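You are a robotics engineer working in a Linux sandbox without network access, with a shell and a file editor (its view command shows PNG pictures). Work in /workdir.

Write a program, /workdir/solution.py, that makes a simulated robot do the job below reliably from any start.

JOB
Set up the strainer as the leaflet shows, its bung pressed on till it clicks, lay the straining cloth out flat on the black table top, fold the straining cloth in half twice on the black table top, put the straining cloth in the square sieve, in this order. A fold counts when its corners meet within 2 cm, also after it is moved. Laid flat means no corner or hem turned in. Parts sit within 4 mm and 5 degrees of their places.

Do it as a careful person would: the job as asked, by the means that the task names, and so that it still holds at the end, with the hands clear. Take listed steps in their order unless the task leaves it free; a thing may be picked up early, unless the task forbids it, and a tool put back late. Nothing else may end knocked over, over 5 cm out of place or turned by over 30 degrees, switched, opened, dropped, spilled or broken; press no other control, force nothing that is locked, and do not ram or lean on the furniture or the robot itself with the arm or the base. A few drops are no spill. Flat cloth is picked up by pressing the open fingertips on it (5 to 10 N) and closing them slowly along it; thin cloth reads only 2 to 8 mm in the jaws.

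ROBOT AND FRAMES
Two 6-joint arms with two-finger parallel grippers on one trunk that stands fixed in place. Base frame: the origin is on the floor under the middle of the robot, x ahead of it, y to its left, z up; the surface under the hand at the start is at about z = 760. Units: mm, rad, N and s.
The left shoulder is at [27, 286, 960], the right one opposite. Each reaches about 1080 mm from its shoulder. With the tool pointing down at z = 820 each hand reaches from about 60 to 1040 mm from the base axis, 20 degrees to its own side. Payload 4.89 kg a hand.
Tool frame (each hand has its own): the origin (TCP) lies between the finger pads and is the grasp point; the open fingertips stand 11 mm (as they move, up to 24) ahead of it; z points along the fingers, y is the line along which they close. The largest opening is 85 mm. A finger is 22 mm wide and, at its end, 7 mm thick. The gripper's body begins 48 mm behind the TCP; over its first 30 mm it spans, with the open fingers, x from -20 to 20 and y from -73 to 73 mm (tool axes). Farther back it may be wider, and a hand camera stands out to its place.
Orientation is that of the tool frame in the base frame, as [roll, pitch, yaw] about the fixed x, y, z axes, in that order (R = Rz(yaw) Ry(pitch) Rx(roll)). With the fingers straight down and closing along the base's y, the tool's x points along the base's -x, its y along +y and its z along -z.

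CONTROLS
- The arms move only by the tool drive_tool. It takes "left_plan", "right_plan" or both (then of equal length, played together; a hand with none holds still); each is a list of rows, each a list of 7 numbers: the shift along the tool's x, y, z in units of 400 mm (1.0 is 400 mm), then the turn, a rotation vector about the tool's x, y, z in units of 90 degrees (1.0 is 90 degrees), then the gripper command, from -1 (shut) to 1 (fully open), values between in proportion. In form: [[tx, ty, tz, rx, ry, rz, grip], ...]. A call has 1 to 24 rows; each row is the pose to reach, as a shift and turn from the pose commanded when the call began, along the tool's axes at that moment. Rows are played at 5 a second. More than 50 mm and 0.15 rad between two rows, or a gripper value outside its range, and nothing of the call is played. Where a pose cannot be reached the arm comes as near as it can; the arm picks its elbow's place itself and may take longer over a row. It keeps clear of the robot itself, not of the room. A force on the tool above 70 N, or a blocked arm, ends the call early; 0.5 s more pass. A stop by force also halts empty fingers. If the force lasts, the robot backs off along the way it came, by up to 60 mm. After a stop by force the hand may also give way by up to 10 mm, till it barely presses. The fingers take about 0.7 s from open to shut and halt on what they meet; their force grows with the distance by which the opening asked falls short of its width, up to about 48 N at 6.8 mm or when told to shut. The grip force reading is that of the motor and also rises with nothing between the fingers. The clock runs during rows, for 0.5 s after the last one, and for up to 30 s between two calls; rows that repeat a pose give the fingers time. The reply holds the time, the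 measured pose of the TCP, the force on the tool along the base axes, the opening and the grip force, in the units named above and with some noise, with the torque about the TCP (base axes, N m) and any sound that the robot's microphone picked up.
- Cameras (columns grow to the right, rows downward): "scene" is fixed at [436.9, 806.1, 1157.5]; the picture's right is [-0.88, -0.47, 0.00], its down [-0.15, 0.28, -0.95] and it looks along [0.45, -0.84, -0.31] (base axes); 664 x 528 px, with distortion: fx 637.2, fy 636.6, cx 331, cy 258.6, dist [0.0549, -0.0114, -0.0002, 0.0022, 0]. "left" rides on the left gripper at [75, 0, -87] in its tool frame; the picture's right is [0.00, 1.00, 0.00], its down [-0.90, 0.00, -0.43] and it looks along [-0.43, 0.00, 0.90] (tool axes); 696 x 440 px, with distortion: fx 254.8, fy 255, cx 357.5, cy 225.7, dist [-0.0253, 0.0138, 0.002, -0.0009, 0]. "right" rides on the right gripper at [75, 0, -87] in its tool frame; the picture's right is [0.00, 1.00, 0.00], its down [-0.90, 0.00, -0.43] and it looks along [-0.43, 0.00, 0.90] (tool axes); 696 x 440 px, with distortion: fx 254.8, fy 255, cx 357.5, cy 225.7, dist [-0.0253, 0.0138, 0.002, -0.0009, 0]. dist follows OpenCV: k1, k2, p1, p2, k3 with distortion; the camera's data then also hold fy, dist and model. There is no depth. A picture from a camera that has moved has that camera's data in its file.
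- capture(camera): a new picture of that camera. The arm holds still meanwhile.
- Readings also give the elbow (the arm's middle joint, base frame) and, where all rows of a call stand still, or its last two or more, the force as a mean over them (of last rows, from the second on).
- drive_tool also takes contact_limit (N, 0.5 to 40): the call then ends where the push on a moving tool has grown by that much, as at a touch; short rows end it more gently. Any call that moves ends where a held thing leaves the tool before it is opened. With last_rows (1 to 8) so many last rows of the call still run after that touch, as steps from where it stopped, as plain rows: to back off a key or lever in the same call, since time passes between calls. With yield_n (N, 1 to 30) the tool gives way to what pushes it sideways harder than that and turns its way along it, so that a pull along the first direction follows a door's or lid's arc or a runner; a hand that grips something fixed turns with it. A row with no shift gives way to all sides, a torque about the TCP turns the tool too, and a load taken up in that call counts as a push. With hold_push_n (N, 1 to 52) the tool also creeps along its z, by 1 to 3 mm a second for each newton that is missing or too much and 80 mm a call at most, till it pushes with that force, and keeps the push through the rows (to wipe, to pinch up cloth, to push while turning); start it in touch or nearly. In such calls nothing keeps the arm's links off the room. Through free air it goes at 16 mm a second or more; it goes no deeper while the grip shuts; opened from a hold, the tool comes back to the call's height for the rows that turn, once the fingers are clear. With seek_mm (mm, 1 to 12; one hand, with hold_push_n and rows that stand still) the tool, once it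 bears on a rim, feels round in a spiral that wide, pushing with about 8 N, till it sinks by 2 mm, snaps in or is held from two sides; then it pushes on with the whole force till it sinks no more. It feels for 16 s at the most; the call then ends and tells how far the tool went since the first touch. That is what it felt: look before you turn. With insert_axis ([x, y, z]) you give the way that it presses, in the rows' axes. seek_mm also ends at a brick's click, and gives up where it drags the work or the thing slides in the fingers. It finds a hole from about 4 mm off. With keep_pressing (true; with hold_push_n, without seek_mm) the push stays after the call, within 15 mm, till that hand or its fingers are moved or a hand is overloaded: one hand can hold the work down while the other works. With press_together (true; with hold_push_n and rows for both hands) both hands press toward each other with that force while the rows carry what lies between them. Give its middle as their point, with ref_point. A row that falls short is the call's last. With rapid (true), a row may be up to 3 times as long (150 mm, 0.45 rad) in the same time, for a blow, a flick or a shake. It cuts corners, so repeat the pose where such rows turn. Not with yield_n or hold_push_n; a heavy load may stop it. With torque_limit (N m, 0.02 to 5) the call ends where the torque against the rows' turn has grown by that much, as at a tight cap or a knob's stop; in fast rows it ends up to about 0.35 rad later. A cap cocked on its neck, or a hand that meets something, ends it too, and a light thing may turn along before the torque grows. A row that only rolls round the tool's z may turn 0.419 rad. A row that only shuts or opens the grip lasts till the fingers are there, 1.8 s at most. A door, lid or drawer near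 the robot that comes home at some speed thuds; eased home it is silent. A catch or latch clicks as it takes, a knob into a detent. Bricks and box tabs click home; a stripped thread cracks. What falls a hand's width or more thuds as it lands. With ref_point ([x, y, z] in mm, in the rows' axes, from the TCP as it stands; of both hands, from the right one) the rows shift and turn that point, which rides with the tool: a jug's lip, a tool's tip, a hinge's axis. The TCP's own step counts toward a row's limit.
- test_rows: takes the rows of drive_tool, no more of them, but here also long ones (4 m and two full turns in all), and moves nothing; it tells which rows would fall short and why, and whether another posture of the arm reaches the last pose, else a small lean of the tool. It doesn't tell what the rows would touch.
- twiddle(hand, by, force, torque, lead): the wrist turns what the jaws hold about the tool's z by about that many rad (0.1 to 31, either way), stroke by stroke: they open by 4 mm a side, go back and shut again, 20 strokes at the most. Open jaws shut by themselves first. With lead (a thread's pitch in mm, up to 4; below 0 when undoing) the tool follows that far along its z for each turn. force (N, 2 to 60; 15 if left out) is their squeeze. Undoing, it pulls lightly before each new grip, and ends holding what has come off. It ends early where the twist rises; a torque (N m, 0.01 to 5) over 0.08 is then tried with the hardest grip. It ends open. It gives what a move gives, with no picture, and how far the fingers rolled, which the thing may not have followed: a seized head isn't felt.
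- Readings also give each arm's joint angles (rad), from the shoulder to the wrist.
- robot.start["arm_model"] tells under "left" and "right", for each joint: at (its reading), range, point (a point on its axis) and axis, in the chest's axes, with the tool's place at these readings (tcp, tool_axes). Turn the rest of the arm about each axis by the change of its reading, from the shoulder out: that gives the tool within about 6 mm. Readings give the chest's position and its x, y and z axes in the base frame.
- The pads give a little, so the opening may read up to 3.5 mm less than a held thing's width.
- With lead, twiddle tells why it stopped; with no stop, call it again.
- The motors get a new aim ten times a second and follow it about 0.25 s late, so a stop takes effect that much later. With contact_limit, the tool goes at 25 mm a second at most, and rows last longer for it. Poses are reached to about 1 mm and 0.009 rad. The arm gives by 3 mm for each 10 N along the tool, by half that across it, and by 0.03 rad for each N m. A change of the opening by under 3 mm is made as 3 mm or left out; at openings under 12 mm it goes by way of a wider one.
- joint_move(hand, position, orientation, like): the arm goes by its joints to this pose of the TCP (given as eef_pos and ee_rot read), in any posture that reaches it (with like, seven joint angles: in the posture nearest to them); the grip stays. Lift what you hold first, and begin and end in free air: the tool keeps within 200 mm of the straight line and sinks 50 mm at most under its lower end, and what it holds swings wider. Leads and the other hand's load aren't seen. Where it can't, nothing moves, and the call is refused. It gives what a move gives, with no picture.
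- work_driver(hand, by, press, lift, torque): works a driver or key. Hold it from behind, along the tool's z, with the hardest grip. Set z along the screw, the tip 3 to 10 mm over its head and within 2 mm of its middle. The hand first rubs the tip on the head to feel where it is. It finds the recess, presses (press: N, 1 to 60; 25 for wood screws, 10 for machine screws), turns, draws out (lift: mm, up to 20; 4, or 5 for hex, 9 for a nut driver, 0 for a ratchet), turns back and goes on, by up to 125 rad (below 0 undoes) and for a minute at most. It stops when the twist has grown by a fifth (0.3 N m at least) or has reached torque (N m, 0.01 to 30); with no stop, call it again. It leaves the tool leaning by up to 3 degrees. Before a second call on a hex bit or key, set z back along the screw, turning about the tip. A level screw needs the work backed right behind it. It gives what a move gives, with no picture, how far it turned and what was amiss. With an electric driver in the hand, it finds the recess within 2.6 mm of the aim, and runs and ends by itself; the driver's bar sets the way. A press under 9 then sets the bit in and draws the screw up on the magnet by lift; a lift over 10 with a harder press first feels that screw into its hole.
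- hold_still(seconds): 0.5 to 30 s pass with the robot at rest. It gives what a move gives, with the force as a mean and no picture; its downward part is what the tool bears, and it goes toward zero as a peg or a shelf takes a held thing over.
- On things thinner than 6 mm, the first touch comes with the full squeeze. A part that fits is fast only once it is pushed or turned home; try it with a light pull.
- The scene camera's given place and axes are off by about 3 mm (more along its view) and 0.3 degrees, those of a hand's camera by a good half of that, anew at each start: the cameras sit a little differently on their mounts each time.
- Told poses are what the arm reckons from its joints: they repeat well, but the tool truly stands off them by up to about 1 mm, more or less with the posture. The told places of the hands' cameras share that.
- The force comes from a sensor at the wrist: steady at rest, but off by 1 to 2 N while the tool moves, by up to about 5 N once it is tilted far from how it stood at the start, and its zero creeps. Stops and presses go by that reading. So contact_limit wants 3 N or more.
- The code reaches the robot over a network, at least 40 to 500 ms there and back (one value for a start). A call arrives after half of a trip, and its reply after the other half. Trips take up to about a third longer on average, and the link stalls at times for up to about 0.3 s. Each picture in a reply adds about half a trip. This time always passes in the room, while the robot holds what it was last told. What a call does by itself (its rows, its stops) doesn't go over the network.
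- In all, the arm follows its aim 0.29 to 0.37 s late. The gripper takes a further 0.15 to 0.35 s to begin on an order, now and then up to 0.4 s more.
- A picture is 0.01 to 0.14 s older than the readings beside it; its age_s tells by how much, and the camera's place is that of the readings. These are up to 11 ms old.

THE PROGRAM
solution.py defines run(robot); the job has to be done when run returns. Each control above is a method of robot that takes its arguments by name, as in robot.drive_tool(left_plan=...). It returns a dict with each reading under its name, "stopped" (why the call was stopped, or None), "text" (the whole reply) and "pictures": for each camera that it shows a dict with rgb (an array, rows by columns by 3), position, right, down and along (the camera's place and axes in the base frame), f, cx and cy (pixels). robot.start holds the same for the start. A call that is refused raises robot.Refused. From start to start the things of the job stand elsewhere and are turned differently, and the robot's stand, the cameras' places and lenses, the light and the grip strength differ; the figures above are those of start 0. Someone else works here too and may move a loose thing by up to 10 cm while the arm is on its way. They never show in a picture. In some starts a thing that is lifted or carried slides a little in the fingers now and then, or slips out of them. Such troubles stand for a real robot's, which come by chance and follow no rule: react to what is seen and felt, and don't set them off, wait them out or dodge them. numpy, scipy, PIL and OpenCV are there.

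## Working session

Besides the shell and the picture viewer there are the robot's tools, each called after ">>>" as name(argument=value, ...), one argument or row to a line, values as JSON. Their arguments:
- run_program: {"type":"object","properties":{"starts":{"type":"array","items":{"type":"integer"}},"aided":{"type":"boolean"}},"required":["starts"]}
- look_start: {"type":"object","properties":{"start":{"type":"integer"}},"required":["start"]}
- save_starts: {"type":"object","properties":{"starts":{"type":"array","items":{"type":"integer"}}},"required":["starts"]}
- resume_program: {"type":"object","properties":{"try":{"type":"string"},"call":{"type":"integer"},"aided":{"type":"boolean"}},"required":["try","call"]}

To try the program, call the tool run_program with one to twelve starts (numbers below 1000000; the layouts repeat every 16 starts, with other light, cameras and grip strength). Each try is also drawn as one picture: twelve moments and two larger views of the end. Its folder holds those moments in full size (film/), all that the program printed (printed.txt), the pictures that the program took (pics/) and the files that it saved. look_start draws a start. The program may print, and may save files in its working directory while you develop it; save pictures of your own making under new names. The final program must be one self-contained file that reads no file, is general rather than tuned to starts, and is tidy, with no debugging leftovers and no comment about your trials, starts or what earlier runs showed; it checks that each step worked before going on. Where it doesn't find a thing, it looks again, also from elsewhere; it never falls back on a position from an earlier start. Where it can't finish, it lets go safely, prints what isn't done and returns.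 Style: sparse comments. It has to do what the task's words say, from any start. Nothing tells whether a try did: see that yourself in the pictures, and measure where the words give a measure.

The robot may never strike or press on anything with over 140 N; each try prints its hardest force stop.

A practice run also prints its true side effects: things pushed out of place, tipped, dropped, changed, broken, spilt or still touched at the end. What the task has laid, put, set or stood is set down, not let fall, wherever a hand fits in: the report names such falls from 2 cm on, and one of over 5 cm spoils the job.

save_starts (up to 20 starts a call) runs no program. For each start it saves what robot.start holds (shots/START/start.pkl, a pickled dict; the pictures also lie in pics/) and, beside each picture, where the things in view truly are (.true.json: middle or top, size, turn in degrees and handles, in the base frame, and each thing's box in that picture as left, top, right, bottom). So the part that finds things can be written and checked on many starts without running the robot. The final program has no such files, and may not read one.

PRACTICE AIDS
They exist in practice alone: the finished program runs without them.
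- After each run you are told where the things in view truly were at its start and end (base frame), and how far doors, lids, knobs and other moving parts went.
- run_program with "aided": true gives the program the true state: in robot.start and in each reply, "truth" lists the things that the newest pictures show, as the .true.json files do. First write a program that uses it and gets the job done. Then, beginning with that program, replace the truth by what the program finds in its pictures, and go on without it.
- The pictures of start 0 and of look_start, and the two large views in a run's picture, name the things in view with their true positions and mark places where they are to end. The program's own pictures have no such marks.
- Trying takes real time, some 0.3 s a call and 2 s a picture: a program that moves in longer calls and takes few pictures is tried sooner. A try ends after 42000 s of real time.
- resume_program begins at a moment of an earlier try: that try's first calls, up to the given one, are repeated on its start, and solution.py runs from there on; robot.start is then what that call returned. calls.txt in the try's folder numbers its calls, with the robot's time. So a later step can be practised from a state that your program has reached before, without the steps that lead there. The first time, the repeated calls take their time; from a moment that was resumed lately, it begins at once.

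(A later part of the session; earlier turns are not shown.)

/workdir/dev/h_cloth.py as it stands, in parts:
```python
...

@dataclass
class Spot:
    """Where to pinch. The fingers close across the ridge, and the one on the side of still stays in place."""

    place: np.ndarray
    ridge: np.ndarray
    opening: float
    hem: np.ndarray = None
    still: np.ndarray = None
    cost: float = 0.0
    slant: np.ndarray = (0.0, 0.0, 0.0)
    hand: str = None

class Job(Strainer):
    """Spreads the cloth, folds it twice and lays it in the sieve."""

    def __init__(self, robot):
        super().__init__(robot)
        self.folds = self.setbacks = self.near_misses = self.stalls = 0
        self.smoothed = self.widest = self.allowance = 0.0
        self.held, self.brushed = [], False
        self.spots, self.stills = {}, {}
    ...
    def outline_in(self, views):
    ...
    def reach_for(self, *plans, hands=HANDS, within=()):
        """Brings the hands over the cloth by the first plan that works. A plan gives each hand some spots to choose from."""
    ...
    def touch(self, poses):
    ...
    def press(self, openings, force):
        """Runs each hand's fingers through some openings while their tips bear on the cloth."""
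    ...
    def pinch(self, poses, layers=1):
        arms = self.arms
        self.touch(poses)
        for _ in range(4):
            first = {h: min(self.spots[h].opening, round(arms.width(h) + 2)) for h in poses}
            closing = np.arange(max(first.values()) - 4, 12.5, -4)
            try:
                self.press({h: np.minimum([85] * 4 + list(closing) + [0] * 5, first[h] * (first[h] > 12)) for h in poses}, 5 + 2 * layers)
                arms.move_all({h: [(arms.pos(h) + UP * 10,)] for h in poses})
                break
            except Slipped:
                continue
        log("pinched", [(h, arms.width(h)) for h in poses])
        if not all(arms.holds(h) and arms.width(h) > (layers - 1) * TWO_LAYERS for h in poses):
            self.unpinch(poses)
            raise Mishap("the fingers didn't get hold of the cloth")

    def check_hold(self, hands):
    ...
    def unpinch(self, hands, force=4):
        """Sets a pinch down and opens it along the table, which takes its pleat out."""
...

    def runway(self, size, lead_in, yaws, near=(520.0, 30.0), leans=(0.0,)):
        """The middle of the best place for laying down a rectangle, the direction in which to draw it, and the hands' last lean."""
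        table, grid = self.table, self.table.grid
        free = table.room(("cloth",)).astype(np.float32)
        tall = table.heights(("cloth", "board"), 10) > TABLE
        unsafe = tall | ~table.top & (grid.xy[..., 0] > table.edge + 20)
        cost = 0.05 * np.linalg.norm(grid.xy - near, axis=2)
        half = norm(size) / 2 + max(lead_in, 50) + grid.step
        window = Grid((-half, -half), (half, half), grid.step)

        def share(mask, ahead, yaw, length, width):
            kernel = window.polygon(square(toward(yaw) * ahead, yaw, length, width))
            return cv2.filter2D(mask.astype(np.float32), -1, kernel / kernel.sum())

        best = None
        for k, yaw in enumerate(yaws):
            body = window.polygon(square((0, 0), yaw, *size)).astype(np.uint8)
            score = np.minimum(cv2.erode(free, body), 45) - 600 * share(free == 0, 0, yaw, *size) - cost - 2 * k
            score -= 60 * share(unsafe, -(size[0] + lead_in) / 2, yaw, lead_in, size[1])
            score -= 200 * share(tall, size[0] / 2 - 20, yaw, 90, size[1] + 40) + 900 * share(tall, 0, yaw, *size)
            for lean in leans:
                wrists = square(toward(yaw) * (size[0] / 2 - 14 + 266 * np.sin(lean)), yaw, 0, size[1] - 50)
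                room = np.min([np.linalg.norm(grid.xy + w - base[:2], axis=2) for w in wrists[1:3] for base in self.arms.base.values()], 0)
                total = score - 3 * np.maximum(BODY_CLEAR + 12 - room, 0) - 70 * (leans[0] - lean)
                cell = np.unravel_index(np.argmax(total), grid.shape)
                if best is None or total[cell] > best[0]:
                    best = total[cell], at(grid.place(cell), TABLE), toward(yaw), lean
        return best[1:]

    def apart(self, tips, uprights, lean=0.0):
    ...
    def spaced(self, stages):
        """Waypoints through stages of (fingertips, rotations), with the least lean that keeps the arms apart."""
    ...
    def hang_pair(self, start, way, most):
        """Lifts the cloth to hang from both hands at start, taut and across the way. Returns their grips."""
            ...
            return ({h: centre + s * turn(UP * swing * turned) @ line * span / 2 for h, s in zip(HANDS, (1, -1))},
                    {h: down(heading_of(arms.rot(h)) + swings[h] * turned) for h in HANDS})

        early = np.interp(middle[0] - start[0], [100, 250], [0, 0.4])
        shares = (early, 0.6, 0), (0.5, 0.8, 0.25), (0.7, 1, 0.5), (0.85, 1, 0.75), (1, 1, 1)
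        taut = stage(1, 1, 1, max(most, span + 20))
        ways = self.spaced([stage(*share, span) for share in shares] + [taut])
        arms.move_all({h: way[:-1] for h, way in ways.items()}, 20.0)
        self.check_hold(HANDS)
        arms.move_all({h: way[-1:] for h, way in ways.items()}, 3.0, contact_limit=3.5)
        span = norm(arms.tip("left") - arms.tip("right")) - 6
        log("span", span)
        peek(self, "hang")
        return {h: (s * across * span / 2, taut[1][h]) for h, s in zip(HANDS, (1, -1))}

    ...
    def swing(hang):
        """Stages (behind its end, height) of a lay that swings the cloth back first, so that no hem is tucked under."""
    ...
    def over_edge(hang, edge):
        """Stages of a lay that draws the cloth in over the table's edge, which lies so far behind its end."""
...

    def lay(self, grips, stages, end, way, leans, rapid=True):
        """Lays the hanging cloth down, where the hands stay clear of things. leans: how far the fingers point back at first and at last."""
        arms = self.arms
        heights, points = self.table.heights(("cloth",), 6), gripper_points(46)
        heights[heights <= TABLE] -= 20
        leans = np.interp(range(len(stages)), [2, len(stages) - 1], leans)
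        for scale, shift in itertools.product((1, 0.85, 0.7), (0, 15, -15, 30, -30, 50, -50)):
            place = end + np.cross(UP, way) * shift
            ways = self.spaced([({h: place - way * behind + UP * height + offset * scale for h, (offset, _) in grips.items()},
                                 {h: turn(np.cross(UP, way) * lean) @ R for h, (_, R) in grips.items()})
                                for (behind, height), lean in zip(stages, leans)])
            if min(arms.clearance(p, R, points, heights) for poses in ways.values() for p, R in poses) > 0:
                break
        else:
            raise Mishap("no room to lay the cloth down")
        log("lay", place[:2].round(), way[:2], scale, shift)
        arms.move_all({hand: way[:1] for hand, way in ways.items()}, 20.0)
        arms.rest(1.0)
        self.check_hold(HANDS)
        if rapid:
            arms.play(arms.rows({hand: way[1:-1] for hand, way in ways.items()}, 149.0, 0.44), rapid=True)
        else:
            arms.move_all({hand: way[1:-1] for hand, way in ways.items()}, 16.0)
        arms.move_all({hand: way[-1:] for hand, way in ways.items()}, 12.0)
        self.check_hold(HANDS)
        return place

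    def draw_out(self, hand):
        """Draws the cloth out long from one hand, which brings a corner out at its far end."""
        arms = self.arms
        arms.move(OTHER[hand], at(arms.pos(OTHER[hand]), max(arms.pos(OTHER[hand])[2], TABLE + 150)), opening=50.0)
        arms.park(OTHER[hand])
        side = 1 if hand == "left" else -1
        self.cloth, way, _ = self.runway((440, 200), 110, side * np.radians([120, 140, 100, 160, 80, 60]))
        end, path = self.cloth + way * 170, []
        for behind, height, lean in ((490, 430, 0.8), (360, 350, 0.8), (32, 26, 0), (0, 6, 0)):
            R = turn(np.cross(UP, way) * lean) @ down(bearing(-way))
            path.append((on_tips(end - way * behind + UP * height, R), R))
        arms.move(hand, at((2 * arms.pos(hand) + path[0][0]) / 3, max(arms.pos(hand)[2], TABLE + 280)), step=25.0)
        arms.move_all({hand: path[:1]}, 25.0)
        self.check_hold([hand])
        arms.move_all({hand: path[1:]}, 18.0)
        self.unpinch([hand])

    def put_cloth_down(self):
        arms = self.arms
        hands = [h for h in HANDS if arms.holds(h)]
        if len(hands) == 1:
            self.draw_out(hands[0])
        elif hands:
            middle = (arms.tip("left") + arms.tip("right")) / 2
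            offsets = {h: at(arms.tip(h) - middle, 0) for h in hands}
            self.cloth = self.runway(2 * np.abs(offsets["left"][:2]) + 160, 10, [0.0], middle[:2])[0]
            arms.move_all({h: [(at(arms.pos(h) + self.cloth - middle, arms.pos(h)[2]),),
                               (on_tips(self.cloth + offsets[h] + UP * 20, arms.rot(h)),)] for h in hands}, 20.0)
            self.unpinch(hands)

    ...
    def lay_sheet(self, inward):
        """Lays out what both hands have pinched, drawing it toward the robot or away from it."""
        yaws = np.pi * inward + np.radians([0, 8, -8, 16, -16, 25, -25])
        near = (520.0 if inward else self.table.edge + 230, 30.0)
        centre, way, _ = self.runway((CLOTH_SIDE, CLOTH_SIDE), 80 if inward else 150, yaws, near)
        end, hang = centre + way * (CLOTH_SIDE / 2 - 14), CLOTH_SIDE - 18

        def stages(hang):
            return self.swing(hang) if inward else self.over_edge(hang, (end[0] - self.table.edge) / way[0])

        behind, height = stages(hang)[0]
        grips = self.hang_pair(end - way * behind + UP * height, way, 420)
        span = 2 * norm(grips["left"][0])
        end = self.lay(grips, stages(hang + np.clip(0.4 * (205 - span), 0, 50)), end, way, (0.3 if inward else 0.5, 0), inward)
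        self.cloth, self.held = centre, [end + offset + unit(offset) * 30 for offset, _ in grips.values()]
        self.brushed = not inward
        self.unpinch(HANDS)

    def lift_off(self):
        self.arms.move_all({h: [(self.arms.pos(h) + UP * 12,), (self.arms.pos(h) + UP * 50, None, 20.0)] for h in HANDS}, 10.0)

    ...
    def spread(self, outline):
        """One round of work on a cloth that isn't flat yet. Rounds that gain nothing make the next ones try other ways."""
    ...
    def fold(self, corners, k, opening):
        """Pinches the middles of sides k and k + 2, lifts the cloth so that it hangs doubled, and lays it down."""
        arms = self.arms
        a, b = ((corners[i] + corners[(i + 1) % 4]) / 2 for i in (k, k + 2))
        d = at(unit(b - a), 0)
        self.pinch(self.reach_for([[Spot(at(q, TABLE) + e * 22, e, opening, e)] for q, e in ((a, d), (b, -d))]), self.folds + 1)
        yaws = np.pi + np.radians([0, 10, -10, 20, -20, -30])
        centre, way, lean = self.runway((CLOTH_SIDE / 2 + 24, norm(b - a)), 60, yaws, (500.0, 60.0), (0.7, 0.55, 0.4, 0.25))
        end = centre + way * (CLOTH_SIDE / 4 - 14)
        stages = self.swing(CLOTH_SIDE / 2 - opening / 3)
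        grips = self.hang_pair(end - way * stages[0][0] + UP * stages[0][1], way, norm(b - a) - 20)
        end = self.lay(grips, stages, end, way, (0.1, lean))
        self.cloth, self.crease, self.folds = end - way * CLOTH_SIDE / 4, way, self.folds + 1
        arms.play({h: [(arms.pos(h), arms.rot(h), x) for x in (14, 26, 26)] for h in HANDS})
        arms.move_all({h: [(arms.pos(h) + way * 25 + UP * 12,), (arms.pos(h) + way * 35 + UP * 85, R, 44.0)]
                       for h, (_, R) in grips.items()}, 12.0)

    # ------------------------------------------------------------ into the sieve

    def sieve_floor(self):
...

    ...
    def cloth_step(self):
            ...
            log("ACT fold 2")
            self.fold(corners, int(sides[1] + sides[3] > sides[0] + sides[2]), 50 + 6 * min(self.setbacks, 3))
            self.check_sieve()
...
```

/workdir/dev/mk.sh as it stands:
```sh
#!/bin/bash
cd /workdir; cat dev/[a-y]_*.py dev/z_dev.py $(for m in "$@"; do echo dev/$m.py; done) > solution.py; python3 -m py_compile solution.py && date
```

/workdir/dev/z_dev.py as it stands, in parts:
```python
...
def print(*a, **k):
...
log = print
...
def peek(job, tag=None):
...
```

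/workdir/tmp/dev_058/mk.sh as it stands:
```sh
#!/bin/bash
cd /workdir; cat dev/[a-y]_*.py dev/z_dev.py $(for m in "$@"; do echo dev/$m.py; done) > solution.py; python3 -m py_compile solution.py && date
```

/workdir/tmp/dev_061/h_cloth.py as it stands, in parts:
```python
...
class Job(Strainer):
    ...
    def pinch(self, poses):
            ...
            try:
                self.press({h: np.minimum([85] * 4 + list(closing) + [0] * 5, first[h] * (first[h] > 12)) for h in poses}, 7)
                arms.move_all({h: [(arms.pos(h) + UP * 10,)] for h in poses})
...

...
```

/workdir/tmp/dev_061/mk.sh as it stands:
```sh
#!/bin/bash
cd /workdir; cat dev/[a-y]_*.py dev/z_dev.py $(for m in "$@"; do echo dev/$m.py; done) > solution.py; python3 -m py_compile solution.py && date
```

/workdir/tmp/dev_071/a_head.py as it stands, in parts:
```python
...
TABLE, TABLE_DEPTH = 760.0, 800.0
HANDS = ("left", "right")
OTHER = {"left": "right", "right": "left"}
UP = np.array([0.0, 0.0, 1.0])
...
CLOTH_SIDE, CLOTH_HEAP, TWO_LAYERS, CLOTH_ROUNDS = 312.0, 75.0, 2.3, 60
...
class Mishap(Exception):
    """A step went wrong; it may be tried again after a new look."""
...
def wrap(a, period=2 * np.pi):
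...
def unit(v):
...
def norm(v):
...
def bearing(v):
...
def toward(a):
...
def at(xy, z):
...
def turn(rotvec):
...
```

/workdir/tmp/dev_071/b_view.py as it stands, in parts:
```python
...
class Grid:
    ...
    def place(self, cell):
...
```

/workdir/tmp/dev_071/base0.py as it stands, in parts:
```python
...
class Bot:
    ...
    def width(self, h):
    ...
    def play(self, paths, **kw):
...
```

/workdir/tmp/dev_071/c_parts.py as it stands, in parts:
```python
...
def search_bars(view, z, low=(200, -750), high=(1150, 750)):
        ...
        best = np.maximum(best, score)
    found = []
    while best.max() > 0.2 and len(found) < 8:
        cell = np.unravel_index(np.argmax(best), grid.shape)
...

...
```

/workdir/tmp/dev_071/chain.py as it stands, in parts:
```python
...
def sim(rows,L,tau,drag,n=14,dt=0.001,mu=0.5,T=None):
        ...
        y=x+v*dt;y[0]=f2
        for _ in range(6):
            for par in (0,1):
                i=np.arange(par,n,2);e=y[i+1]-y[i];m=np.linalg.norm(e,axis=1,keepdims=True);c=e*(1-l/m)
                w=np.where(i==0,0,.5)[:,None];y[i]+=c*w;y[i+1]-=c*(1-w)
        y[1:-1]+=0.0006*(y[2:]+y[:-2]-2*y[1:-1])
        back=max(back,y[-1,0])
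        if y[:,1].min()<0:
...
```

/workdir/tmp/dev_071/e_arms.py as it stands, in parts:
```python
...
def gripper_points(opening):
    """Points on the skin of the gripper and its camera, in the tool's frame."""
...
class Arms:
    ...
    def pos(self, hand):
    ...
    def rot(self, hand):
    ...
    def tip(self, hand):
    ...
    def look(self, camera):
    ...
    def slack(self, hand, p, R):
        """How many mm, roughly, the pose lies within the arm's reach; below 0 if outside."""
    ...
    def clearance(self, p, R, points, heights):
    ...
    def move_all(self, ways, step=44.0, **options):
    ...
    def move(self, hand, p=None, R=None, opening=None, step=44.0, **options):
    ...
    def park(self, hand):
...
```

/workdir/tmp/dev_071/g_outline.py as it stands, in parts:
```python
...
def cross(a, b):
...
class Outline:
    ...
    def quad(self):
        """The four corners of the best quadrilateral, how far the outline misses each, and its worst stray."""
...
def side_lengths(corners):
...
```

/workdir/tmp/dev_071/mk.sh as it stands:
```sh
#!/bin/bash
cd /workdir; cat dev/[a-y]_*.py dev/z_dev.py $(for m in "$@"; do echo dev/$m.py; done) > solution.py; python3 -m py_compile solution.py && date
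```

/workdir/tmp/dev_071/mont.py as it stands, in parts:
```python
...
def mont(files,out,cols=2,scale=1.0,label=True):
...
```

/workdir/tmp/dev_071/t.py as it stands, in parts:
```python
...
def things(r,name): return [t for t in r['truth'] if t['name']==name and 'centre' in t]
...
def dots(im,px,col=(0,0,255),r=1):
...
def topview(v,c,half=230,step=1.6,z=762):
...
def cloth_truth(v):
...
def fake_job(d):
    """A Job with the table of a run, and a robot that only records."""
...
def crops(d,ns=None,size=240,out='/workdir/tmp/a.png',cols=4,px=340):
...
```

```bash
cd /workdir
cat > dev/x.py <<'E'

RUN = int(re.search(r"(\d+)_start", os.getcwd()).group(1))
def sides(job):
    K = peek(job); return np.linalg.norm(K - np.roll(K, -1, 0), axis=1)

def EXP(job):
    a = job.arms
    o, c, b = look(job)
    a.park("right")
    far = c[np.argsort(c[:, 0])[2:]]; mid = at(far.mean(0), TABLE); e = np.array([-1.0, 0, 0])
    for dy, opening, force in {72: [(0, 50, 18), (-90, 50, 4), (90, 50, 30)], 73: [(0, 76, 7), (-90, 64, 18), (90, 76, 18)]}[RUN]:
        s0 = sides(job)
        spot = Spot(mid + e * 22 + [0, dy, 0], e, opening, e, slant=np.array([0, 0.15, 0]))
        poses = job.reach_for([[spot]], hands=["left"])
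        job.touch(poses)
        job.press({"left": [opening] * 4 + list(np.arange(opening - 4, 12.5, -4)) + [0] * 5}, force)
        a.move("left", a.pos("left") + UP * 10)
        s1 = sides(job)
        log("RESULT", dy, opening, force, a.width("left"), (s0 - s1)[[0, 2]].round())
        job.unpinch(poses)
E
dev/mk.sh stdata m18 x
```

```text
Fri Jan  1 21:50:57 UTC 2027
```

>>> resume_program(
  try="068_start44",
  call=358,
  aided=true,
)

```text
start 44: the program ran to its end; ended at 912 s after 37 calls; force stops 0; side effects: none; picture: runs/072_start44/film.png
truly, at the start (base frame, mm): straining pan middle [727.0, 451.0, 790.0], turned 103.0 degrees; support bar middle [528.0, -228.0, 781.0], turned -103.0 degrees; support bar middle [572.0, -239.0, 781.0], turned -103.0 degrees; support bar middle [617.0, -250.0, 781.0], turned -103.0 degrees; square sieve middle [807.0, -313.0, 786.0], turned 33.0 degrees; drain bung middle [527.0, 192.0, 772.0], turned -175.0 degrees; straining cloth middle [718.0, 46.0, 780.0], its own corners [[692.0, 30.0, 761.0], [756.0, -39.0, 761.0], [773.0, 38.0, 816.0], [611.0, 144.0, 761.0]], 23% lying open; black table top top [725.0, 100.0, 760.0], turned 0.0 degrees; square sieve top [807.0, -313.0, 772.0], turned 33.0 degrees; sieve board middle [691.0, -268.0, 768.0], turned -103.0 degrees
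truly, at the end (base frame, mm): straining pan middle [727.0, 451.0, 790.0], turned 103.0 degrees; support bar middle [660.0, 437.0, 803.0], turned -77.0 degrees; support bar middle [728.0, 451.0, 803.0], turned -77.0 degrees; support bar middle [796.0, 467.0, 803.0], turned -78.0 degrees; square sieve middle [728.0, 451.0, 827.0], turned 12.0 degrees; straining cloth middle [542.0, 109.0, 763.0], its own corners [[618.0, 248.0, 761.0], [612.0, -38.0, 761.0], [628.0, -26.0, 764.0], [613.0, 251.0, 761.0]], 48% lying open; black table top top [725.0, 100.0, 760.0], turned 0.0 degrees; square sieve top [728.0, 451.0, 813.0], turned 102.0 degrees; sieve board middle [691.0, -268.0, 768.0], turned -103.0 degrees; strainer leaflet middle [1027.0, 112.0, 893.0], turned -89.0 degrees
```

```bash
cd /workdir; grep -v ">>" runs/072_start44/log.txt | cut -c1-160
```

```text
[2 784s p1]    truth [[605, 261, 761], [597, -52, 761], [602, -53, 767], [604, 261, 762]] 772.0 0.49 [313   7 314   1]
[3 784s p2]    truth [[605, 261, 761], [597, -52, 761], [602, -53, 767], [604, 261, 762]] 772.0 0.49 [313   7 314   1]
[3 784s p2] quad [[446.0, -51.0], [607.0, -53.0], [605.0, 265.0], [448.0, 267.0]] [162. 318. 157. 318.] [8. 3. 4. 2.] 5.8 0.517 0.0
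[5 789s p3]    truth [[605, 261, 761], [597, -52, 761], [602, -53, 767], [604, 261, 762]] 772.0 0.49 [313   7 314   1]
[6 789s p3] plan [0] [('left', array([584., 106.]), 0.0)]
[12 802s p4]    truth [[624, 239, 761], [622, -27, 761], [635, -12, 762], [623, 240, 762]] 781.0 0.47 [266  19 252   1]
[12 802s p4] RESULT 0 50 18 3.1 [47. 62.]
[16 810s p5]    truth [[610, 257, 761], [607, -47, 761], [620, -35, 764], [609, 258, 761]] 778.0 0.49 [304  17 293   1]
[17 810s p5] plan [0] [('left', array([584.,  16.]), 0.0)]
[23 830s p6]    truth [[617, 246, 761], [612, -25, 761], [629, 6, 765], [616, 247, 761]] 798.0 0.45 [271  35 241   1]
[23 830s p6] RESULT -90 50 4 2.4 [33. 52.]
[27 839s p7]    truth [[618, 246, 761], [609, -46, 761], [626, -33, 764], [616, 246, 761]] 777.0 0.49 [292  21 279   2]
[28 839s p7] plan [0] [('left', array([584., 196.]), 0.0)]
[34 899s p8]    truth [[621, 219, 761], [612, -38, 761], [628, -27, 763], [615, 221, 761]] 792.0 0.44 [257  19 248   6]
[34 899s p8] RESULT 90 50 30 72.5 [35. 31.]
```

>>> resume_program(
  try="068_start44",
  call=358,
  aided=true,
)

```text
start 44: the program ran to its end; ended at 929 s after 37 calls; force stops 0; side effects: none; picture: runs/073_start44/film.png
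truly, at the start (base frame, mm): straining pan middle [727.0, 451.0, 790.0], turned 103.0 degrees; support bar middle [528.0, -228.0, 781.0], turned -103.0 degrees; support bar middle [572.0, -239.0, 781.0], turned -103.0 degrees; support bar middle [617.0, -250.0, 781.0], turned -103.0 degrees; square sieve middle [807.0, -313.0, 786.0], turned 33.0 degrees; drain bung middle [527.0, 192.0, 772.0], turned -175.0 degrees; straining cloth middle [718.0, 46.0, 780.0], its own corners [[692.0, 30.0, 761.0], [756.0, -39.0, 761.0], [773.0, 38.0, 816.0], [611.0, 144.0, 761.0]], 23% lying open; black table top top [725.0, 100.0, 760.0], turned 0.0 degrees; square sieve top [807.0, -313.0, 772.0], turned 33.0 degrees; sieve board middle [691.0, -268.0, 768.0], turned -103.0 degrees
truly, at the end (base frame, mm): straining pan middle [727.0, 451.0, 790.0], turned 103.0 degrees; support bar middle [660.0, 437.0, 803.0], turned -77.0 degrees; support bar middle [728.0, 451.0, 803.0], turned -77.0 degrees; support bar middle [796.0, 467.0, 803.0], turned -78.0 degrees; square sieve middle [728.0, 451.0, 827.0], turned 12.0 degrees; straining cloth middle [543.0, 109.0, 764.0], its own corners [[623.0, 232.0, 761.0], [617.0, -35.0, 761.0], [622.0, -34.0, 768.0], [624.0, 230.0, 761.0]], 47% lying open; black table top top [725.0, 100.0, 760.0], turned 0.0 degrees; square sieve top [728.0, 451.0, 813.0], turned 102.0 degrees; sieve board middle [691.0, -268.0, 768.0], turned -103.0 degrees; strainer leaflet middle [1027.0, 112.0, 893.0], turned -89.0 degrees
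```

```bash
cd /workdir; grep -v ">>" runs/073_start44/log.txt | cut -c1-160
```

```text
[2 784s p1]    truth [[605, 261, 761], [597, -52, 761], [602, -53, 767], [604, 261, 762]] 772.0 0.49 [313   7 314   1]
[3 784s p2]    truth [[605, 261, 761], [597, -52, 761], [602, -53, 767], [604, 261, 762]] 772.0 0.49 [313   7 314   1]
[3 784s p2] quad [[446.0, -51.0], [608.0, -52.0], [605.0, 265.0], [447.0, 266.0]] [162. 317. 158. 318.] [8. 4. 3. 2.] 6.1 0.516 0.0
[5 789s p3]    truth [[605, 261, 761], [597, -52, 761], [602, -53, 767], [604, 261, 762]] 772.0 0.49 [313   7 314   1]
[6 789s p3] plan [0] [('left', array([584., 106.]), 0.0)]
[12 804s p4]    truth [[631, 219, 761], [626, -10, 761], [631, -10, 767], [630, 219, 762]] 798.0 0.44 [229   7 229   1]
[12 804s p4] RESULT 0 76 7 3.1 [84. 85.]
[16 814s p5]    truth [[614, 252, 761], [608, -41, 761], [612, -42, 767], [614, 252, 762]] 775.0 0.49 [293   7 294   1]
[17 814s p5] plan [0] [('left', array([584.,  16.]), 0.0)]
[23 829s p6]    truth [[621, 239, 761], [611, -17, 761], [615, -15, 768], [621, 240, 762]] 785.0 0.46 [256   8 255   1]
[23 829s p6] RESULT -90 64 18 9.6 [37. 39.]
[27 838s p7]    truth [[622, 238, 761], [612, -40, 761], [617, -38, 768], [621, 238, 762]] 787.0 0.48 [278   8 276   1]
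[28 838s p7] plan [0] [('left', array([584., 196.]), 0.0)]
[34 915s p8]    truth [[620, 203, 760], [617, -35, 761], [622, -34, 768], [614, 210, 761]] 793.0 0.44 [238   8 244   9]
[34 915s p8] RESULT 90 76 18 67.2 [40. 32.]
```

```bash
cd /workdir; dev/py <<'E'
r,job=fake_job('071_start50')
ims=[]
for n in (63,65,69,71,81,83,99,104,107):
    job.cloth=at(cloth_truth(r[n])['centre'],TABLE);o=job.outline_in([r[n],r[n+1]]);c,b,s=o.quad()
    for v in (r[n+1],):
        im,to=topview(v,job.cloth,190,1.0)
        dots(im,to(o.points[::3]),(0,255,0),1);dots(im,to(o.points[o.cut]),(255,0,255),1)
        for k,q in enumerate(c): p=to(q);cv2.putText(im,f'{b[k]:.0f}',(int(p[0])-8,int(p[1])+4),0,.5,(0,0,255),2)
        cv2.putText(im,f'p{n+1}',(150,190),0,.6,(255,0,0),2);ims.append(im)
mont(ims,'/workdir/tmp/a.png',5,0.9)
E
```

```text
(no output)
```

View /workdir/tmp/a.png

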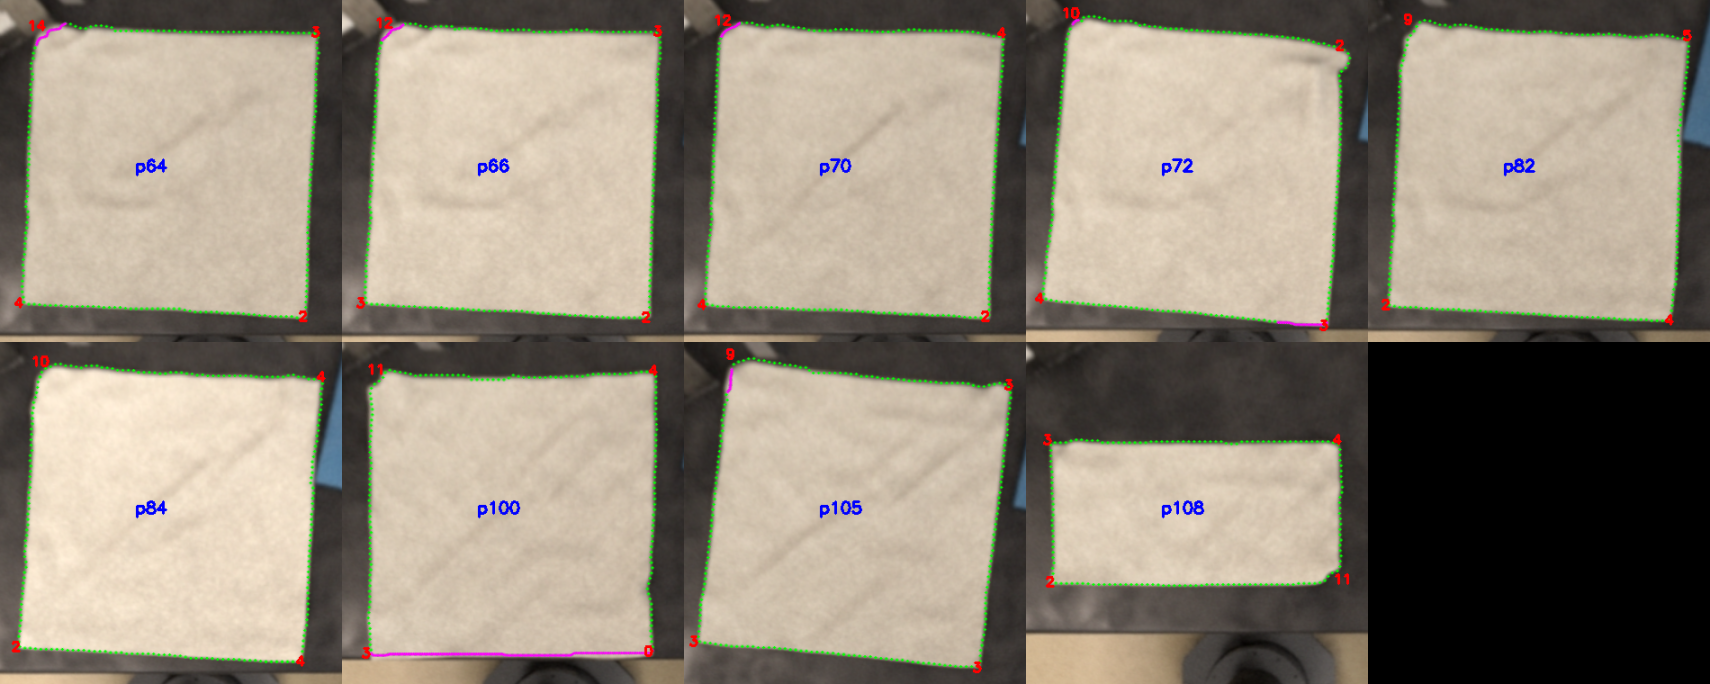

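```bash
cd /workdir; cat > tmp/replan.py <<'E'
def replan(run,n):
    r,job=fake_job(run)
    job.cloth=at(cloth_truth(r[n-1])['centre'],TABLE);o=job.outline_in([r[n-1],r[n]]);job.arms.now=dict(job.arms.now,**r[n].meta['now'])
    job.arms.move_all=lambda *a,**k:None;job.arms.give_way=lambda *a:None
    def pinch(poses,layers=1):
        for h,(p,R) in poses.items():
            s=job.spots[h];print('   ',h,s.place[:2].round(),'lean along ridge',round(float(R[:,2]@s.ridge),2),'open',s.opening,'q',s.cost)
        raise KeyError
    job.pinch=pinch;job.smoothed=400
    try: job.spread(o)
    except KeyError: pass
E
dev/py <<'E'
exec(open('/workdir/tmp/replan.py').read())
log=lambda *a:None
for run,n in (('071_start50',64),('071_start50',66),('071_start56',61),('071_start56',68),('071_start56',73),('071_start56',77),('071_start63',90),('071_start55',107),('071_start55',112),('071_start49',57),('071_start53',82)):
    print(run,n);replan(run,n)
E
```

```text
071_start50 64
corners [([276, -214], np.float64(0.91)), ([590, -228], np.float64(0.78)), ([292, 98], np.float64(0.9))] 0.8166517907529395 308.82266860890314
ACT pair st0 2
plan [0] [('right', array([ 302., -202.]), 0.0), ('left', array([ 566., -214.]), 0.0)]
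    right [ 302. -202.] lean along ridge 0.0 open 36.0 q 0.0
    left [ 566. -214.] lean along ridge 0.0 open 36.0 q 0.0
071_start50 66
corners [([276, -220], np.float64(0.92)), ([592, -231], np.float64(0.64)), ([292, 94], np.float64(0.89))] 0.6843103942750851 307.3095837932097
ACT pair st0 2
plan [0] [('right', array([ 302., -207.]), 0.0), ('left', array([ 567., -216.]), 0.0)]
    right [ 302. -207.] lean along ridge 0.0 open 36.0 q 0.0
    left [ 567. -216.] lean along ridge 0.0 open 36.0 q 0.0
071_start56 61
corners [([294, -88], np.float64(0.78)), ([585, 29], np.float64(0.18)), ([564, 193], np.float64(0.5)), ([287, 199], np.float64(0.88))] 0.28798417334001447 282.050102454686
ACT pair st0 2
plan [0] [('right', array([542., 181.]), 0.0), ('left', array([313., 187.]), 0.0)]
    right [542. 181.] lean along ridge 0.0 open 36.0 q 0.0
    left [313. 187.] lean along ridge 0.0 open 36.0 q 0.0
071_start56 68
corners [([304, 61], np.float64(0.81)), ([545, -46], np.float64(0.0)), ([590, -27], np.float64(0.18)), ([580, 257], np.float64(0.24)), ([414, 301], np.float64(0.24))] 0.15197243769338598 262.6716275214502
ACT pair st0 2
plan [0] [('right', array([331.,  63.]), 0.0), ('left', array([561., -22.]), 0.0)]
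    right [331.  63.] lean along ridge 0.3 open 36.0 q 0.0
    left [561. -22.] lean along ridge 0.0 open 39.70071189019522 q 0.0
071_start56 73
corners [([265, -11], np.float64(0.91)), ([577, -47], np.float64(0.82)), ([593, 202], np.float64(0.06)), ([306, 259], np.float64(0.75))] 0.8554622016549868 305.6070344365091
ACT pair st0 2
plan [0] [('right', array([292.,  -2.]), 0.0), ('left', array([553., -31.]), 0.0)]
    right [292.  -2.] lean along ridge 0.0 open 36.0 q 0.0
    left [553. -31.] lean along ridge 0.0 open 36.0 q 0.0
071_start56 77
corners [([263, -10], np.float64(0.86)), ([569, -66], np.float64(0.68)), ([607, 207], np.float64(0.58)), ([296, 261], np.float64(0.87))] 0.6846129675474135 265.97902688147894
ACT pair st0 2
plan [0] [('right', array([290.,  -2.]), 0.0), ('left', array([547., -46.]), 0.0)]
    right [290.  -2.] lean along ridge 0.0 open 36.0 q 0.0
    left [547. -46.] lean along ridge 0.0 open 36.0 q 0.0
071_start63 90
corners [([440, 5], np.float64(0.78)), ([587, 56], np.float64(0.21)), ([490, 353], np.float64(0.87)), ([342, 307], np.float64(0.84))] 0.25317507404045975 283.21867031101164
ACT pair st0 2
plan [0] [('right', array([570.,  79.]), 0.0), ('left', array([486., 327.]), 0.0)]
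    right [570.  79.] lean along ridge 0.0 open 39.12830896856038 q 0.0
    left [486. 327.] lean along ridge 0.0 open 36.0 q 0.0
071_start55 107
corners [([422, -117], np.float64(0.87)), ([576, -123], np.float64(0.32)), ([588, 190], np.float64(0.45)), ([446, 198], np.float64(0.76))] 0.7650746558759438 309.20086818234176
ACT pair st0 2
plan [0] [('left', array([458., 173.]), 0.0), ('right', array([439., -93.]), 0.0)]
    left [458. 173.] lean along ridge 0.0 open 36.0 q 0.0
    right [439. -93.] lean along ridge 0.0 open 36.0 q 0.0
071_start55 112
corners [([401, -149], np.float64(0.93)), ([551, -119], np.float64(0.13)), ([510, 177], np.float64(0.63)), ([362, 165], np.float64(0.86))] 0.9178198828263912 309.01725560145536
ACT pair st0 2
plan [0] [('left', array([378., 142.]), 0.0), ('right', array([ 412., -123.]), 0.0)]
    left [378. 142.] lean along ridge 0.0 open 36.0 q 0.0
    right [ 412. -123.] lean along ridge 0.0 open 36.0 q 0.0
071_start49 57
corners [([371, -50], np.float64(0.66)), ([451, -45], np.float64(0.0)), ([633, -55], np.float64(1.0)), ([662, 217], np.float64(0.14)), ([355, 261], np.float64(0.57))] 0.4663195344477737 267.96792253394773
ACT pair st0 2
plan [0] [('right', array([396., -35.]), 0.0), ('left', array([610., -38.]), 0.0)]
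    right [396. -35.] lean along ridge 0.0 open 36.0 q 0.0
    left [610. -38.] lean along ridge -0.15 open 36.0 q 0.0
071_start53 82
corners [([541, -189], np.float64(0.87)), ([736, -135], np.float64(0.06)), ([733, 166], np.float64(0.08)), ([682, 160], np.float64(0.0)), ([456, 96], np.float64(0.76))] 0.771141799606487 235.32722146414963
ACT pair st0 2
plan [0] [('left', array([474.,  76.]), 0.0), ('right', array([ 550., -162.]), 0.0)]
    left [474.  76.] lean along ridge 0.0 open 36.0 q 0.0
    right [ 550. -162.] lean along ridge 0.0 open 36.0 q 0.0
```

```bash
cd /workdir; python3 - <<'E'
p='dev/h_cloth.py';s=open(p).read()
def rep(a,b,n=1):
    global s
    assert s.count(a)>=1,a
    s=s.replace(a,b)
rep("for h in poses}, 5 + 2 * layers)","for h in poses}, 7)")
rep('''    def runway(self, size, lead_in, yaws, near=(520.0, 30.0), leans=(0.0,)):
        """The middle of the best place for laying down a rectangle, the direction in which to draw it, and the hands' last lean."""
''','''    def runways(self, size, lead_in, yaws, near=(520.0, 30.0), leans=(0.0,)):
        """Places for laying down a rectangle, the best first."""
''')
rep("        best = None\n        for k, yaw in enumerate(yaws):","        found = []\n        for k, yaw in enumerate(yaws):")
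rep('''                cell = np.unravel_index(np.argmax(total), grid.shape)
                if best is None or total[cell] > best[0]:
                    best = total[cell], at(grid.place(cell), TABLE), toward(yaw), lean
        return best[1:]
''','''                for _ in range(6):
                    cell = np.unravel_index(np.argmax(total), grid.shape)
                    found.append(Runway(total[cell], at(grid.place(cell), TABLE), toward(yaw), lean))
                    total[np.linalg.norm(grid.xy - grid.place(cell), axis=2) < 18] = -np.inf
        return sorted(found, key=lambda runway: -runway.score)
''')
rep('''class Job(Strainer):''','''@dataclass
class Runway:
    """Where the cloth's middle is to lie, the direction in which it is drawn there, and the hands' last lean."""

    score: float
    centre: np.ndarray
    way: np.ndarray
    lean: float


class Job(Strainer):''')
old=s[s.index("    def lay(self, grips, stages"):s.index("        arms.move_all({hand: way[:1] for hand, way in ways.items()}, 20.0)")]
new='''    def lay(self, grips, runways, lead, stages, first_lean, rapid=True):
        """Lays the hanging cloth on the best runway along which the hands stay clear of things. They end so far beyond its middle."""
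        arms = self.arms
        heights, points = self.table.heights(("cloth",), 6), gripper_points(46)
        heights[heights <= TABLE] -= 20
        for scale, runway in sorted(itertools.product((1, 0.85, 0.7), runways), key=lambda o: -o[1].score - 250 * o[0]):
            end, steps = runway.centre + runway.way * lead, stages(runway)
            spin = turn(UP * wrap(bearing(runway.way) - bearing(runways[0].way)))
            leans = np.interp(range(len(steps)), [2, len(steps) - 1], [first_lean, runway.lean])
            ways = self.spaced([({h: end - runway.way * behind + UP * height + spin @ offset * scale for h, (offset, _) in grips.items()},
                                 {h: turn(np.cross(UP, runway.way) * lean) @ spin @ R for h, (_, R) in grips.items()})
                                for (behind, height), lean in zip(steps, leans)])
            if all(min(arms.clearance(*pose, points, heights) for pose in way) > 0 and arms.slack(h, *way[-1]) > -4
                   for h, way in ways.items()):
                break
        else:
            raise Mishap("no room to lay the cloth down")
        log("lay", end[:2].round(), runway.way[:2], scale, round(runways[0].score - runway.score), runway.lean)
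        self.cloth, self.crease = runway.centre, runway.way
'''
s=s.replace(old,new)
rep('''        self.check_hold(HANDS)
        return place
''','''        self.check_hold(HANDS)
''')
rep('''        self.cloth, way, _ = self.runway((440, 200), 110, side * np.radians([120, 140, 100, 160, 80, 60]))
''','''        runway = self.runways((440, 200), 110, side * np.radians([120, 140, 100, 160, 80, 60]))[0]
        self.cloth, way = runway.centre, runway.way
''')
rep('''self.runway(2 * np.abs(offsets["left"][:2]) + 160, 10, [0.0], middle[:2])[0]''','''self.runways(2 * np.abs(offsets["left"][:2]) + 160, 10, [0.0], middle[:2])[0].centre''')
old=s[s.index("        centre, way, _ = self.runway((CLOTH_SIDE, CLOTH_SIDE)"):s.index("    def lift_off(self):")]
new='''        runways = self.runways((CLOTH_SIDE, CLOTH_SIDE), 80 if inward else 150, yaws, near)
        best, lead, hang = runways[0], CLOTH_SIDE / 2 - 14, CLOTH_SIDE - 18

        def stages(runway):
            return self.swing(hang) if inward else self.over_edge(hang, lead + (runway.centre[0] - self.table.edge) / runway.way[0])

        behind, height = stages(best)[0]
        grips = self.hang_pair(best.centre + best.way * (lead - behind) + UP * height, best.way, 420)
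        hang += np.clip(0.4 * (205 - 2 * norm(grips["left"][0])), 0, 50)
        self.lay(grips, runways, lead, stages, 0.3 if inward else 0.5, inward)
        tips = {h: self.arms.tip(h) for h in HANDS}
        self.held = [tips[h] + unit(tips[h] - tips[OTHER[h]]) * 30 for h in HANDS]
        self.brushed = not inward
        self.unpinch(HANDS)

'''
s=s.replace(old,new)
old=s[s.index("        centre, way, lean = self.runway((CLOTH_SIDE / 2 + 24"):s.index("    # ------------------------------------------------------------ into the sieve")]
new='''        runways = self.runways((CLOTH_SIDE / 2 + 24, norm(b - a)), 60, yaws, (500.0, 60.0), (0.7, 0.55, 0.4, 0.25))
        best, lead = runways[0], CLOTH_SIDE / 4 - 0.38 * opening
        stages = self.swing(CLOTH_SIDE / 2 + 6 - opening / 2)
        grips = self.hang_pair(best.centre + best.way * (lead - stages[0][0]) + UP * stages[0][1], best.way, norm(b - a) - 20)
        self.folds += 1
        self.lay(grips, runways, lead, lambda runway: stages, 0.1)
        arms.play({h: [(arms.pos(h), arms.rot(h), x) for x in (14, 26, 26)] for h in HANDS})
        back = self.crease * (0.45 * opening + 8)
        arms.move_all({h: [(arms.pos(h) + back + UP * 12,), (arms.pos(h) + back + self.crease * 10 + UP * 85, R, 44.0)]
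                       for h, (_, R) in grips.items()}, 12.0)

'''
s=s.replace(old,new)
rep("50 + 6 * min(self.setbacks, 3))","72 + 4 * min(self.setbacks, 2))")
open(p,'w').write(s)
E
dev/mk.sh stdata m9 v1
```

```text
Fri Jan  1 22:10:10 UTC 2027
```

>>> resume_program(
  try="068_start44",
  call=358,
  aided=true,
)

```text
start 44: the program ran to its end; ended at 867 s after 27 calls; force stops 0; side effects: none; picture: runs/074_start44/film.png
truly, at the start (base frame, mm): straining pan middle [727.0, 451.0, 790.0], turned 103.0 degrees; support bar middle [528.0, -228.0, 781.0], turned -103.0 degrees; support bar middle [572.0, -239.0, 781.0], turned -103.0 degrees; support bar middle [617.0, -250.0, 781.0], turned -103.0 degrees; square sieve middle [807.0, -313.0, 786.0], turned 33.0 degrees; drain bung middle [527.0, 192.0, 772.0], turned -175.0 degrees; straining cloth middle [718.0, 46.0, 780.0], its own corners [[692.0, 30.0, 761.0], [756.0, -39.0, 761.0], [773.0, 38.0, 816.0], [611.0, 144.0, 761.0]], 23% lying open; black table top top [725.0, 100.0, 760.0], turned 0.0 degrees; square sieve top [807.0, -313.0, 772.0], turned 33.0 degrees; sieve board middle [691.0, -268.0, 768.0], turned -103.0 degrees
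truly, at the end (base frame, mm): straining pan middle [727.0, 451.0, 790.0], turned 103.0 degrees; support bar middle [660.0, 437.0, 803.0], turned -77.0 degrees; support bar middle [728.0, 451.0, 803.0], turned -77.0 degrees; support bar middle [796.0, 467.0, 803.0], turned -78.0 degrees; square sieve middle [728.0, 451.0, 827.0], turned 12.0 degrees; straining cloth middle [507.0, 53.0, 765.0], its own corners [[570.0, -25.0, 761.0], [592.0, -11.0, 765.0], [565.0, -37.0, 765.0], [572.0, -22.0, 762.0]], 27% lying open; black table top top [725.0, 100.0, 760.0], turned 0.0 degrees; square sieve top [728.0, 451.0, 813.0], turned 102.0 degrees
RuntimeError: would spread
```

```bash
cd /workdir; grep -v ">>" runs/074_start44/log.txt | cut -c1-200; dev/py <<'E'
crops('074_start44',cols=6,px=260,size=200)
E
```

```text
[0 0s p0] ASSEMBLED
[2 784s p1]    truth [[605, 261, 761], [597, -52, 761], [602, -53, 767], [604, 261, 762]] 772.0 0.49 [313   7 314   1]
[3 784s p2]    truth [[605, 261, 761], [597, -52, 761], [602, -53, 767], [604, 261, 762]] 772.0 0.49 [313   7 314   1]
[3 784s p2] quad [[446.0, -51.0], [606.0, -52.0], [606.0, 265.0], [447.0, 267.0]] [160. 317. 159. 318.] [7. 2. 4. 3.] 5.2 0.516 0.0
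[3 784s p2] ACT fold 2
[4 784s p2] plan [0] [('right', array([584., 106.]), 0.0), ('left', array([469., 108.]), 0.0)]
[10 830s p2] pinched [('right', 3.6), ('left', 11.3)]
[12 839s p2] span 112.12771807053066
[13 839s p3]    truth [[556, -21, 799], [541, -10, 780], [538, -29, 798], [558, -18, 800]] 952.0 0.07 [26 26 22  3]
[13 839s p3] lay [450.  61.] [-1.  0.] 1 0 0.7
[22 859s p4]    truth [[570, -25, 761], [592, -11, 765], [565, -37, 765], [572, -22, 762]] 783.0 0.27 [26 37 16  3]
[24 862s p5]    truth [[570, -25, 761], [592, -11, 765], [565, -37, 765], [572, -22, 762]] 783.0 0.27 [26 37 16  3]
[24 862s p5] sieve [726.48 450.8  843.57  -1.36  -0.     0.  ] 1.0
[26 866s p6]    truth [[570, -25, 761], [592, -11, 765], [565, -37, 765], [572, -22, 762]] 783.0 0.27 [26 37 16  3]
[27 866s p7]    truth [[570, -25, 761], [592, -11, 765], [565, -37, 765], [572, -22, 762]] 783.0 0.27 [26 37 16  3]
[27 866s p7] quad [[417.0, -14.0], [561.0, -39.0], [587.0, 129.0], [432.0, 140.0]] [146. 170. 156. 154.] [1. 0. 1. 2.] 26.2 0.274 0.0
[27 866s p7] Traceback (most recent call last):
  File "solution.py", line 2488, in run
    main(Spy(robot))
    ~~~~^^^^^^^^^^^^
  File "solution.py", line 2512, in main
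    job.do_cloth(); print("DONE")
    ~~~~~~~~~~~~^^
  File "solution.py", line 2482, in _do_cloth2
    _do_cloth(job); print("FINISHED", peek(job))
    ~~~~~~~~~^^^^^
  File "solution.py", line 2397, in do_cloth
    self.persist("the cloth", self.cloth_step, CLOTH_ROUNDS)
    ~~~~~~~~~~~~^^^^^^^^^^^^^^^^^^^^^^^^^^^^^^^^^^^^^^^^^^^^
  File "solution.py", line 1123, in persist
    if step():
       ~~~~^^
  File "solution.py", line 2390, in cloth_step
    self.spread(outline)
    ~~~~~~~~~~~^^^^^^^^^
  File "solution.py", line 2514, in _no
    def _no(job, outline): raise RuntimeError('would spread')
                           ^^^^^^^^^^^^^^^^^^^^^^^^^^^^^^^^^^
RuntimeError: would spread
```

View /workdir/tmp/a.png

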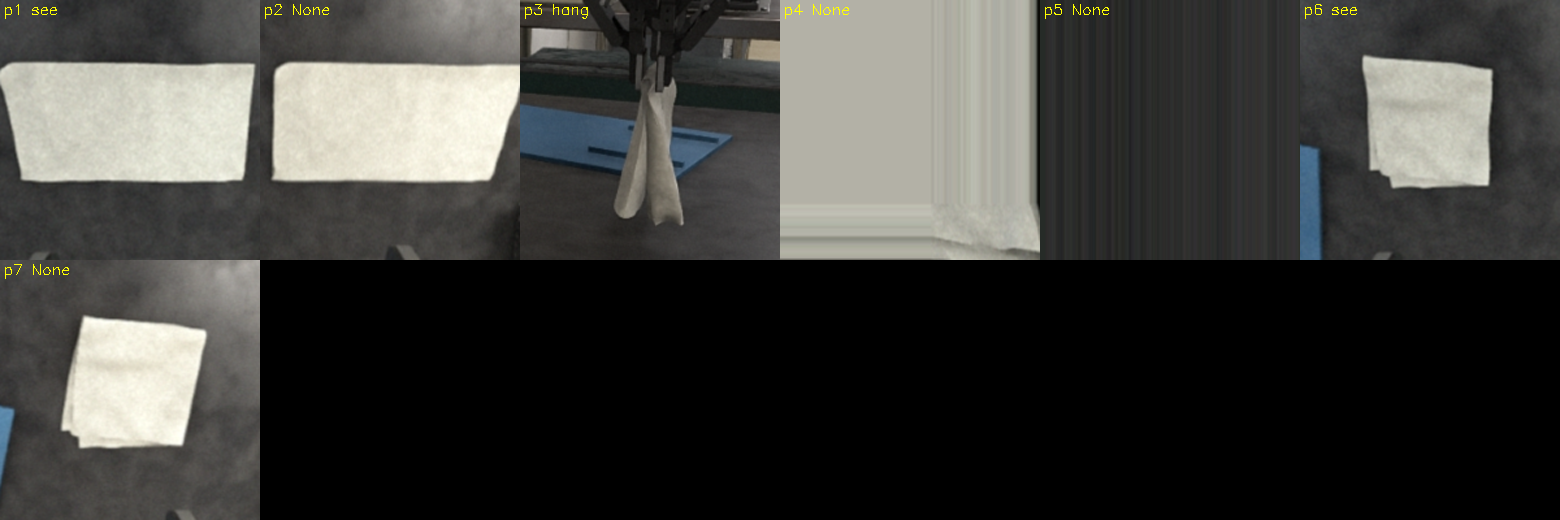

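```bash
cd /workdir; cat > dev/x.py <<'E'

RUN = int(re.search(r"(\d+)_start", os.getcwd()).group(1))
def state(job, tag):
    K = peek(job, str(tag)); a = job.arms
    log("RESULT", tag, [(round(a.width(h), 1), round(a.force(h)[2], 1), round(a.tip(h)[2] - TABLE, 1)) for h in HANDS], K[:, 1], np.linalg.norm(K - np.roll(K, -1, 0), axis=1).round())

def EXP(job):
    arms = job.arms
    o, c, b = look(job)
    s = side_lengths(c); k = int(s[1] + s[3] > s[0] + s[2])
    a, b = ((c[i] + c[(i + 1) % 4]) / 2 for i in (k, k + 2))
    d = at(unit(b - a), 0); opening = 64
    poses = job.reach_for([[Spot(at(q, TABLE) + e * 22, e, opening, e)] for q, e in ((a, d), (b, -d))])
    log("RESULT", [(h, R[:, 2]) for h, (p, R) in poses.items()])
    job.touch(poses); state(job, "touch")
    for steps in ([64, 64, 64, 60, 56, 56], [56, 52, 48, 48], [48, 44, 40, 40], [40, 36, 32, 32], [32, 28, 24, 20, 20], [20, 16, 0, 0, 0]):
        job.press({h: np.array(steps) for h in poses}, 6); state(job, steps[-1])
    for z in (10, 60):
        arms.move_all({h: [(arms.pos(h) + UP * z,)] for h in poses}, 15.0); state(job, f"up{z}")
E
dev/mk.sh stdata m18 x
```

```text
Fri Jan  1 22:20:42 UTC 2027
```

>>> resume_program(
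  try="068_start44",
  call=358,
  aided=true,
)

```text
start 44: the program ran to its end; ended at 826 s after 25 calls; force stops 0; side effects: st cloth is still touched; picture: runs/075_start44/film.png
truly, at the start (base frame, mm): straining pan middle [727.0, 451.0, 790.0], turned 103.0 degrees; support bar middle [528.0, -228.0, 781.0], turned -103.0 degrees; support bar middle [572.0, -239.0, 781.0], turned -103.0 degrees; support bar middle [617.0, -250.0, 781.0], turned -103.0 degrees; square sieve middle [807.0, -313.0, 786.0], turned 33.0 degrees; drain bung middle [527.0, 192.0, 772.0], turned -175.0 degrees; straining cloth middle [718.0, 46.0, 780.0], its own corners [[692.0, 30.0, 761.0], [756.0, -39.0, 761.0], [773.0, 38.0, 816.0], [611.0, 144.0, 761.0]], 23% lying open; black table top top [725.0, 100.0, 760.0], turned 0.0 degrees; square sieve top [807.0, -313.0, 772.0], turned 33.0 degrees; sieve board middle [691.0, -268.0, 768.0], turned -103.0 degrees
truly, at the end (base frame, mm): straining pan middle [727.0, 451.0, 790.0], turned 103.0 degrees; support bar middle [660.0, 437.0, 803.0], turned -77.0 degrees; support bar middle [728.0, 451.0, 803.0], turned -77.0 degrees; support bar middle [796.0, 467.0, 803.0], turned -78.0 degrees; square sieve middle [728.0, 451.0, 827.0], turned 12.0 degrees; straining cloth middle [529.0, 107.0, 792.0], its own corners [[598.0, 202.0, 761.0], [599.0, 14.0, 761.0], [604.0, 15.0, 766.0], [602.0, 191.0, 761.0]], 30% lying open; black table top top [725.0, 100.0, 760.0], turned 0.0 degrees; square sieve top [728.0, 451.0, 813.0], turned 102.0 degrees; sieve board middle [691.0, -268.0, 768.0], turned -103.0 degrees; strainer leaflet middle [1027.0, 112.0, 893.0], turned -89.0 degrees
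```

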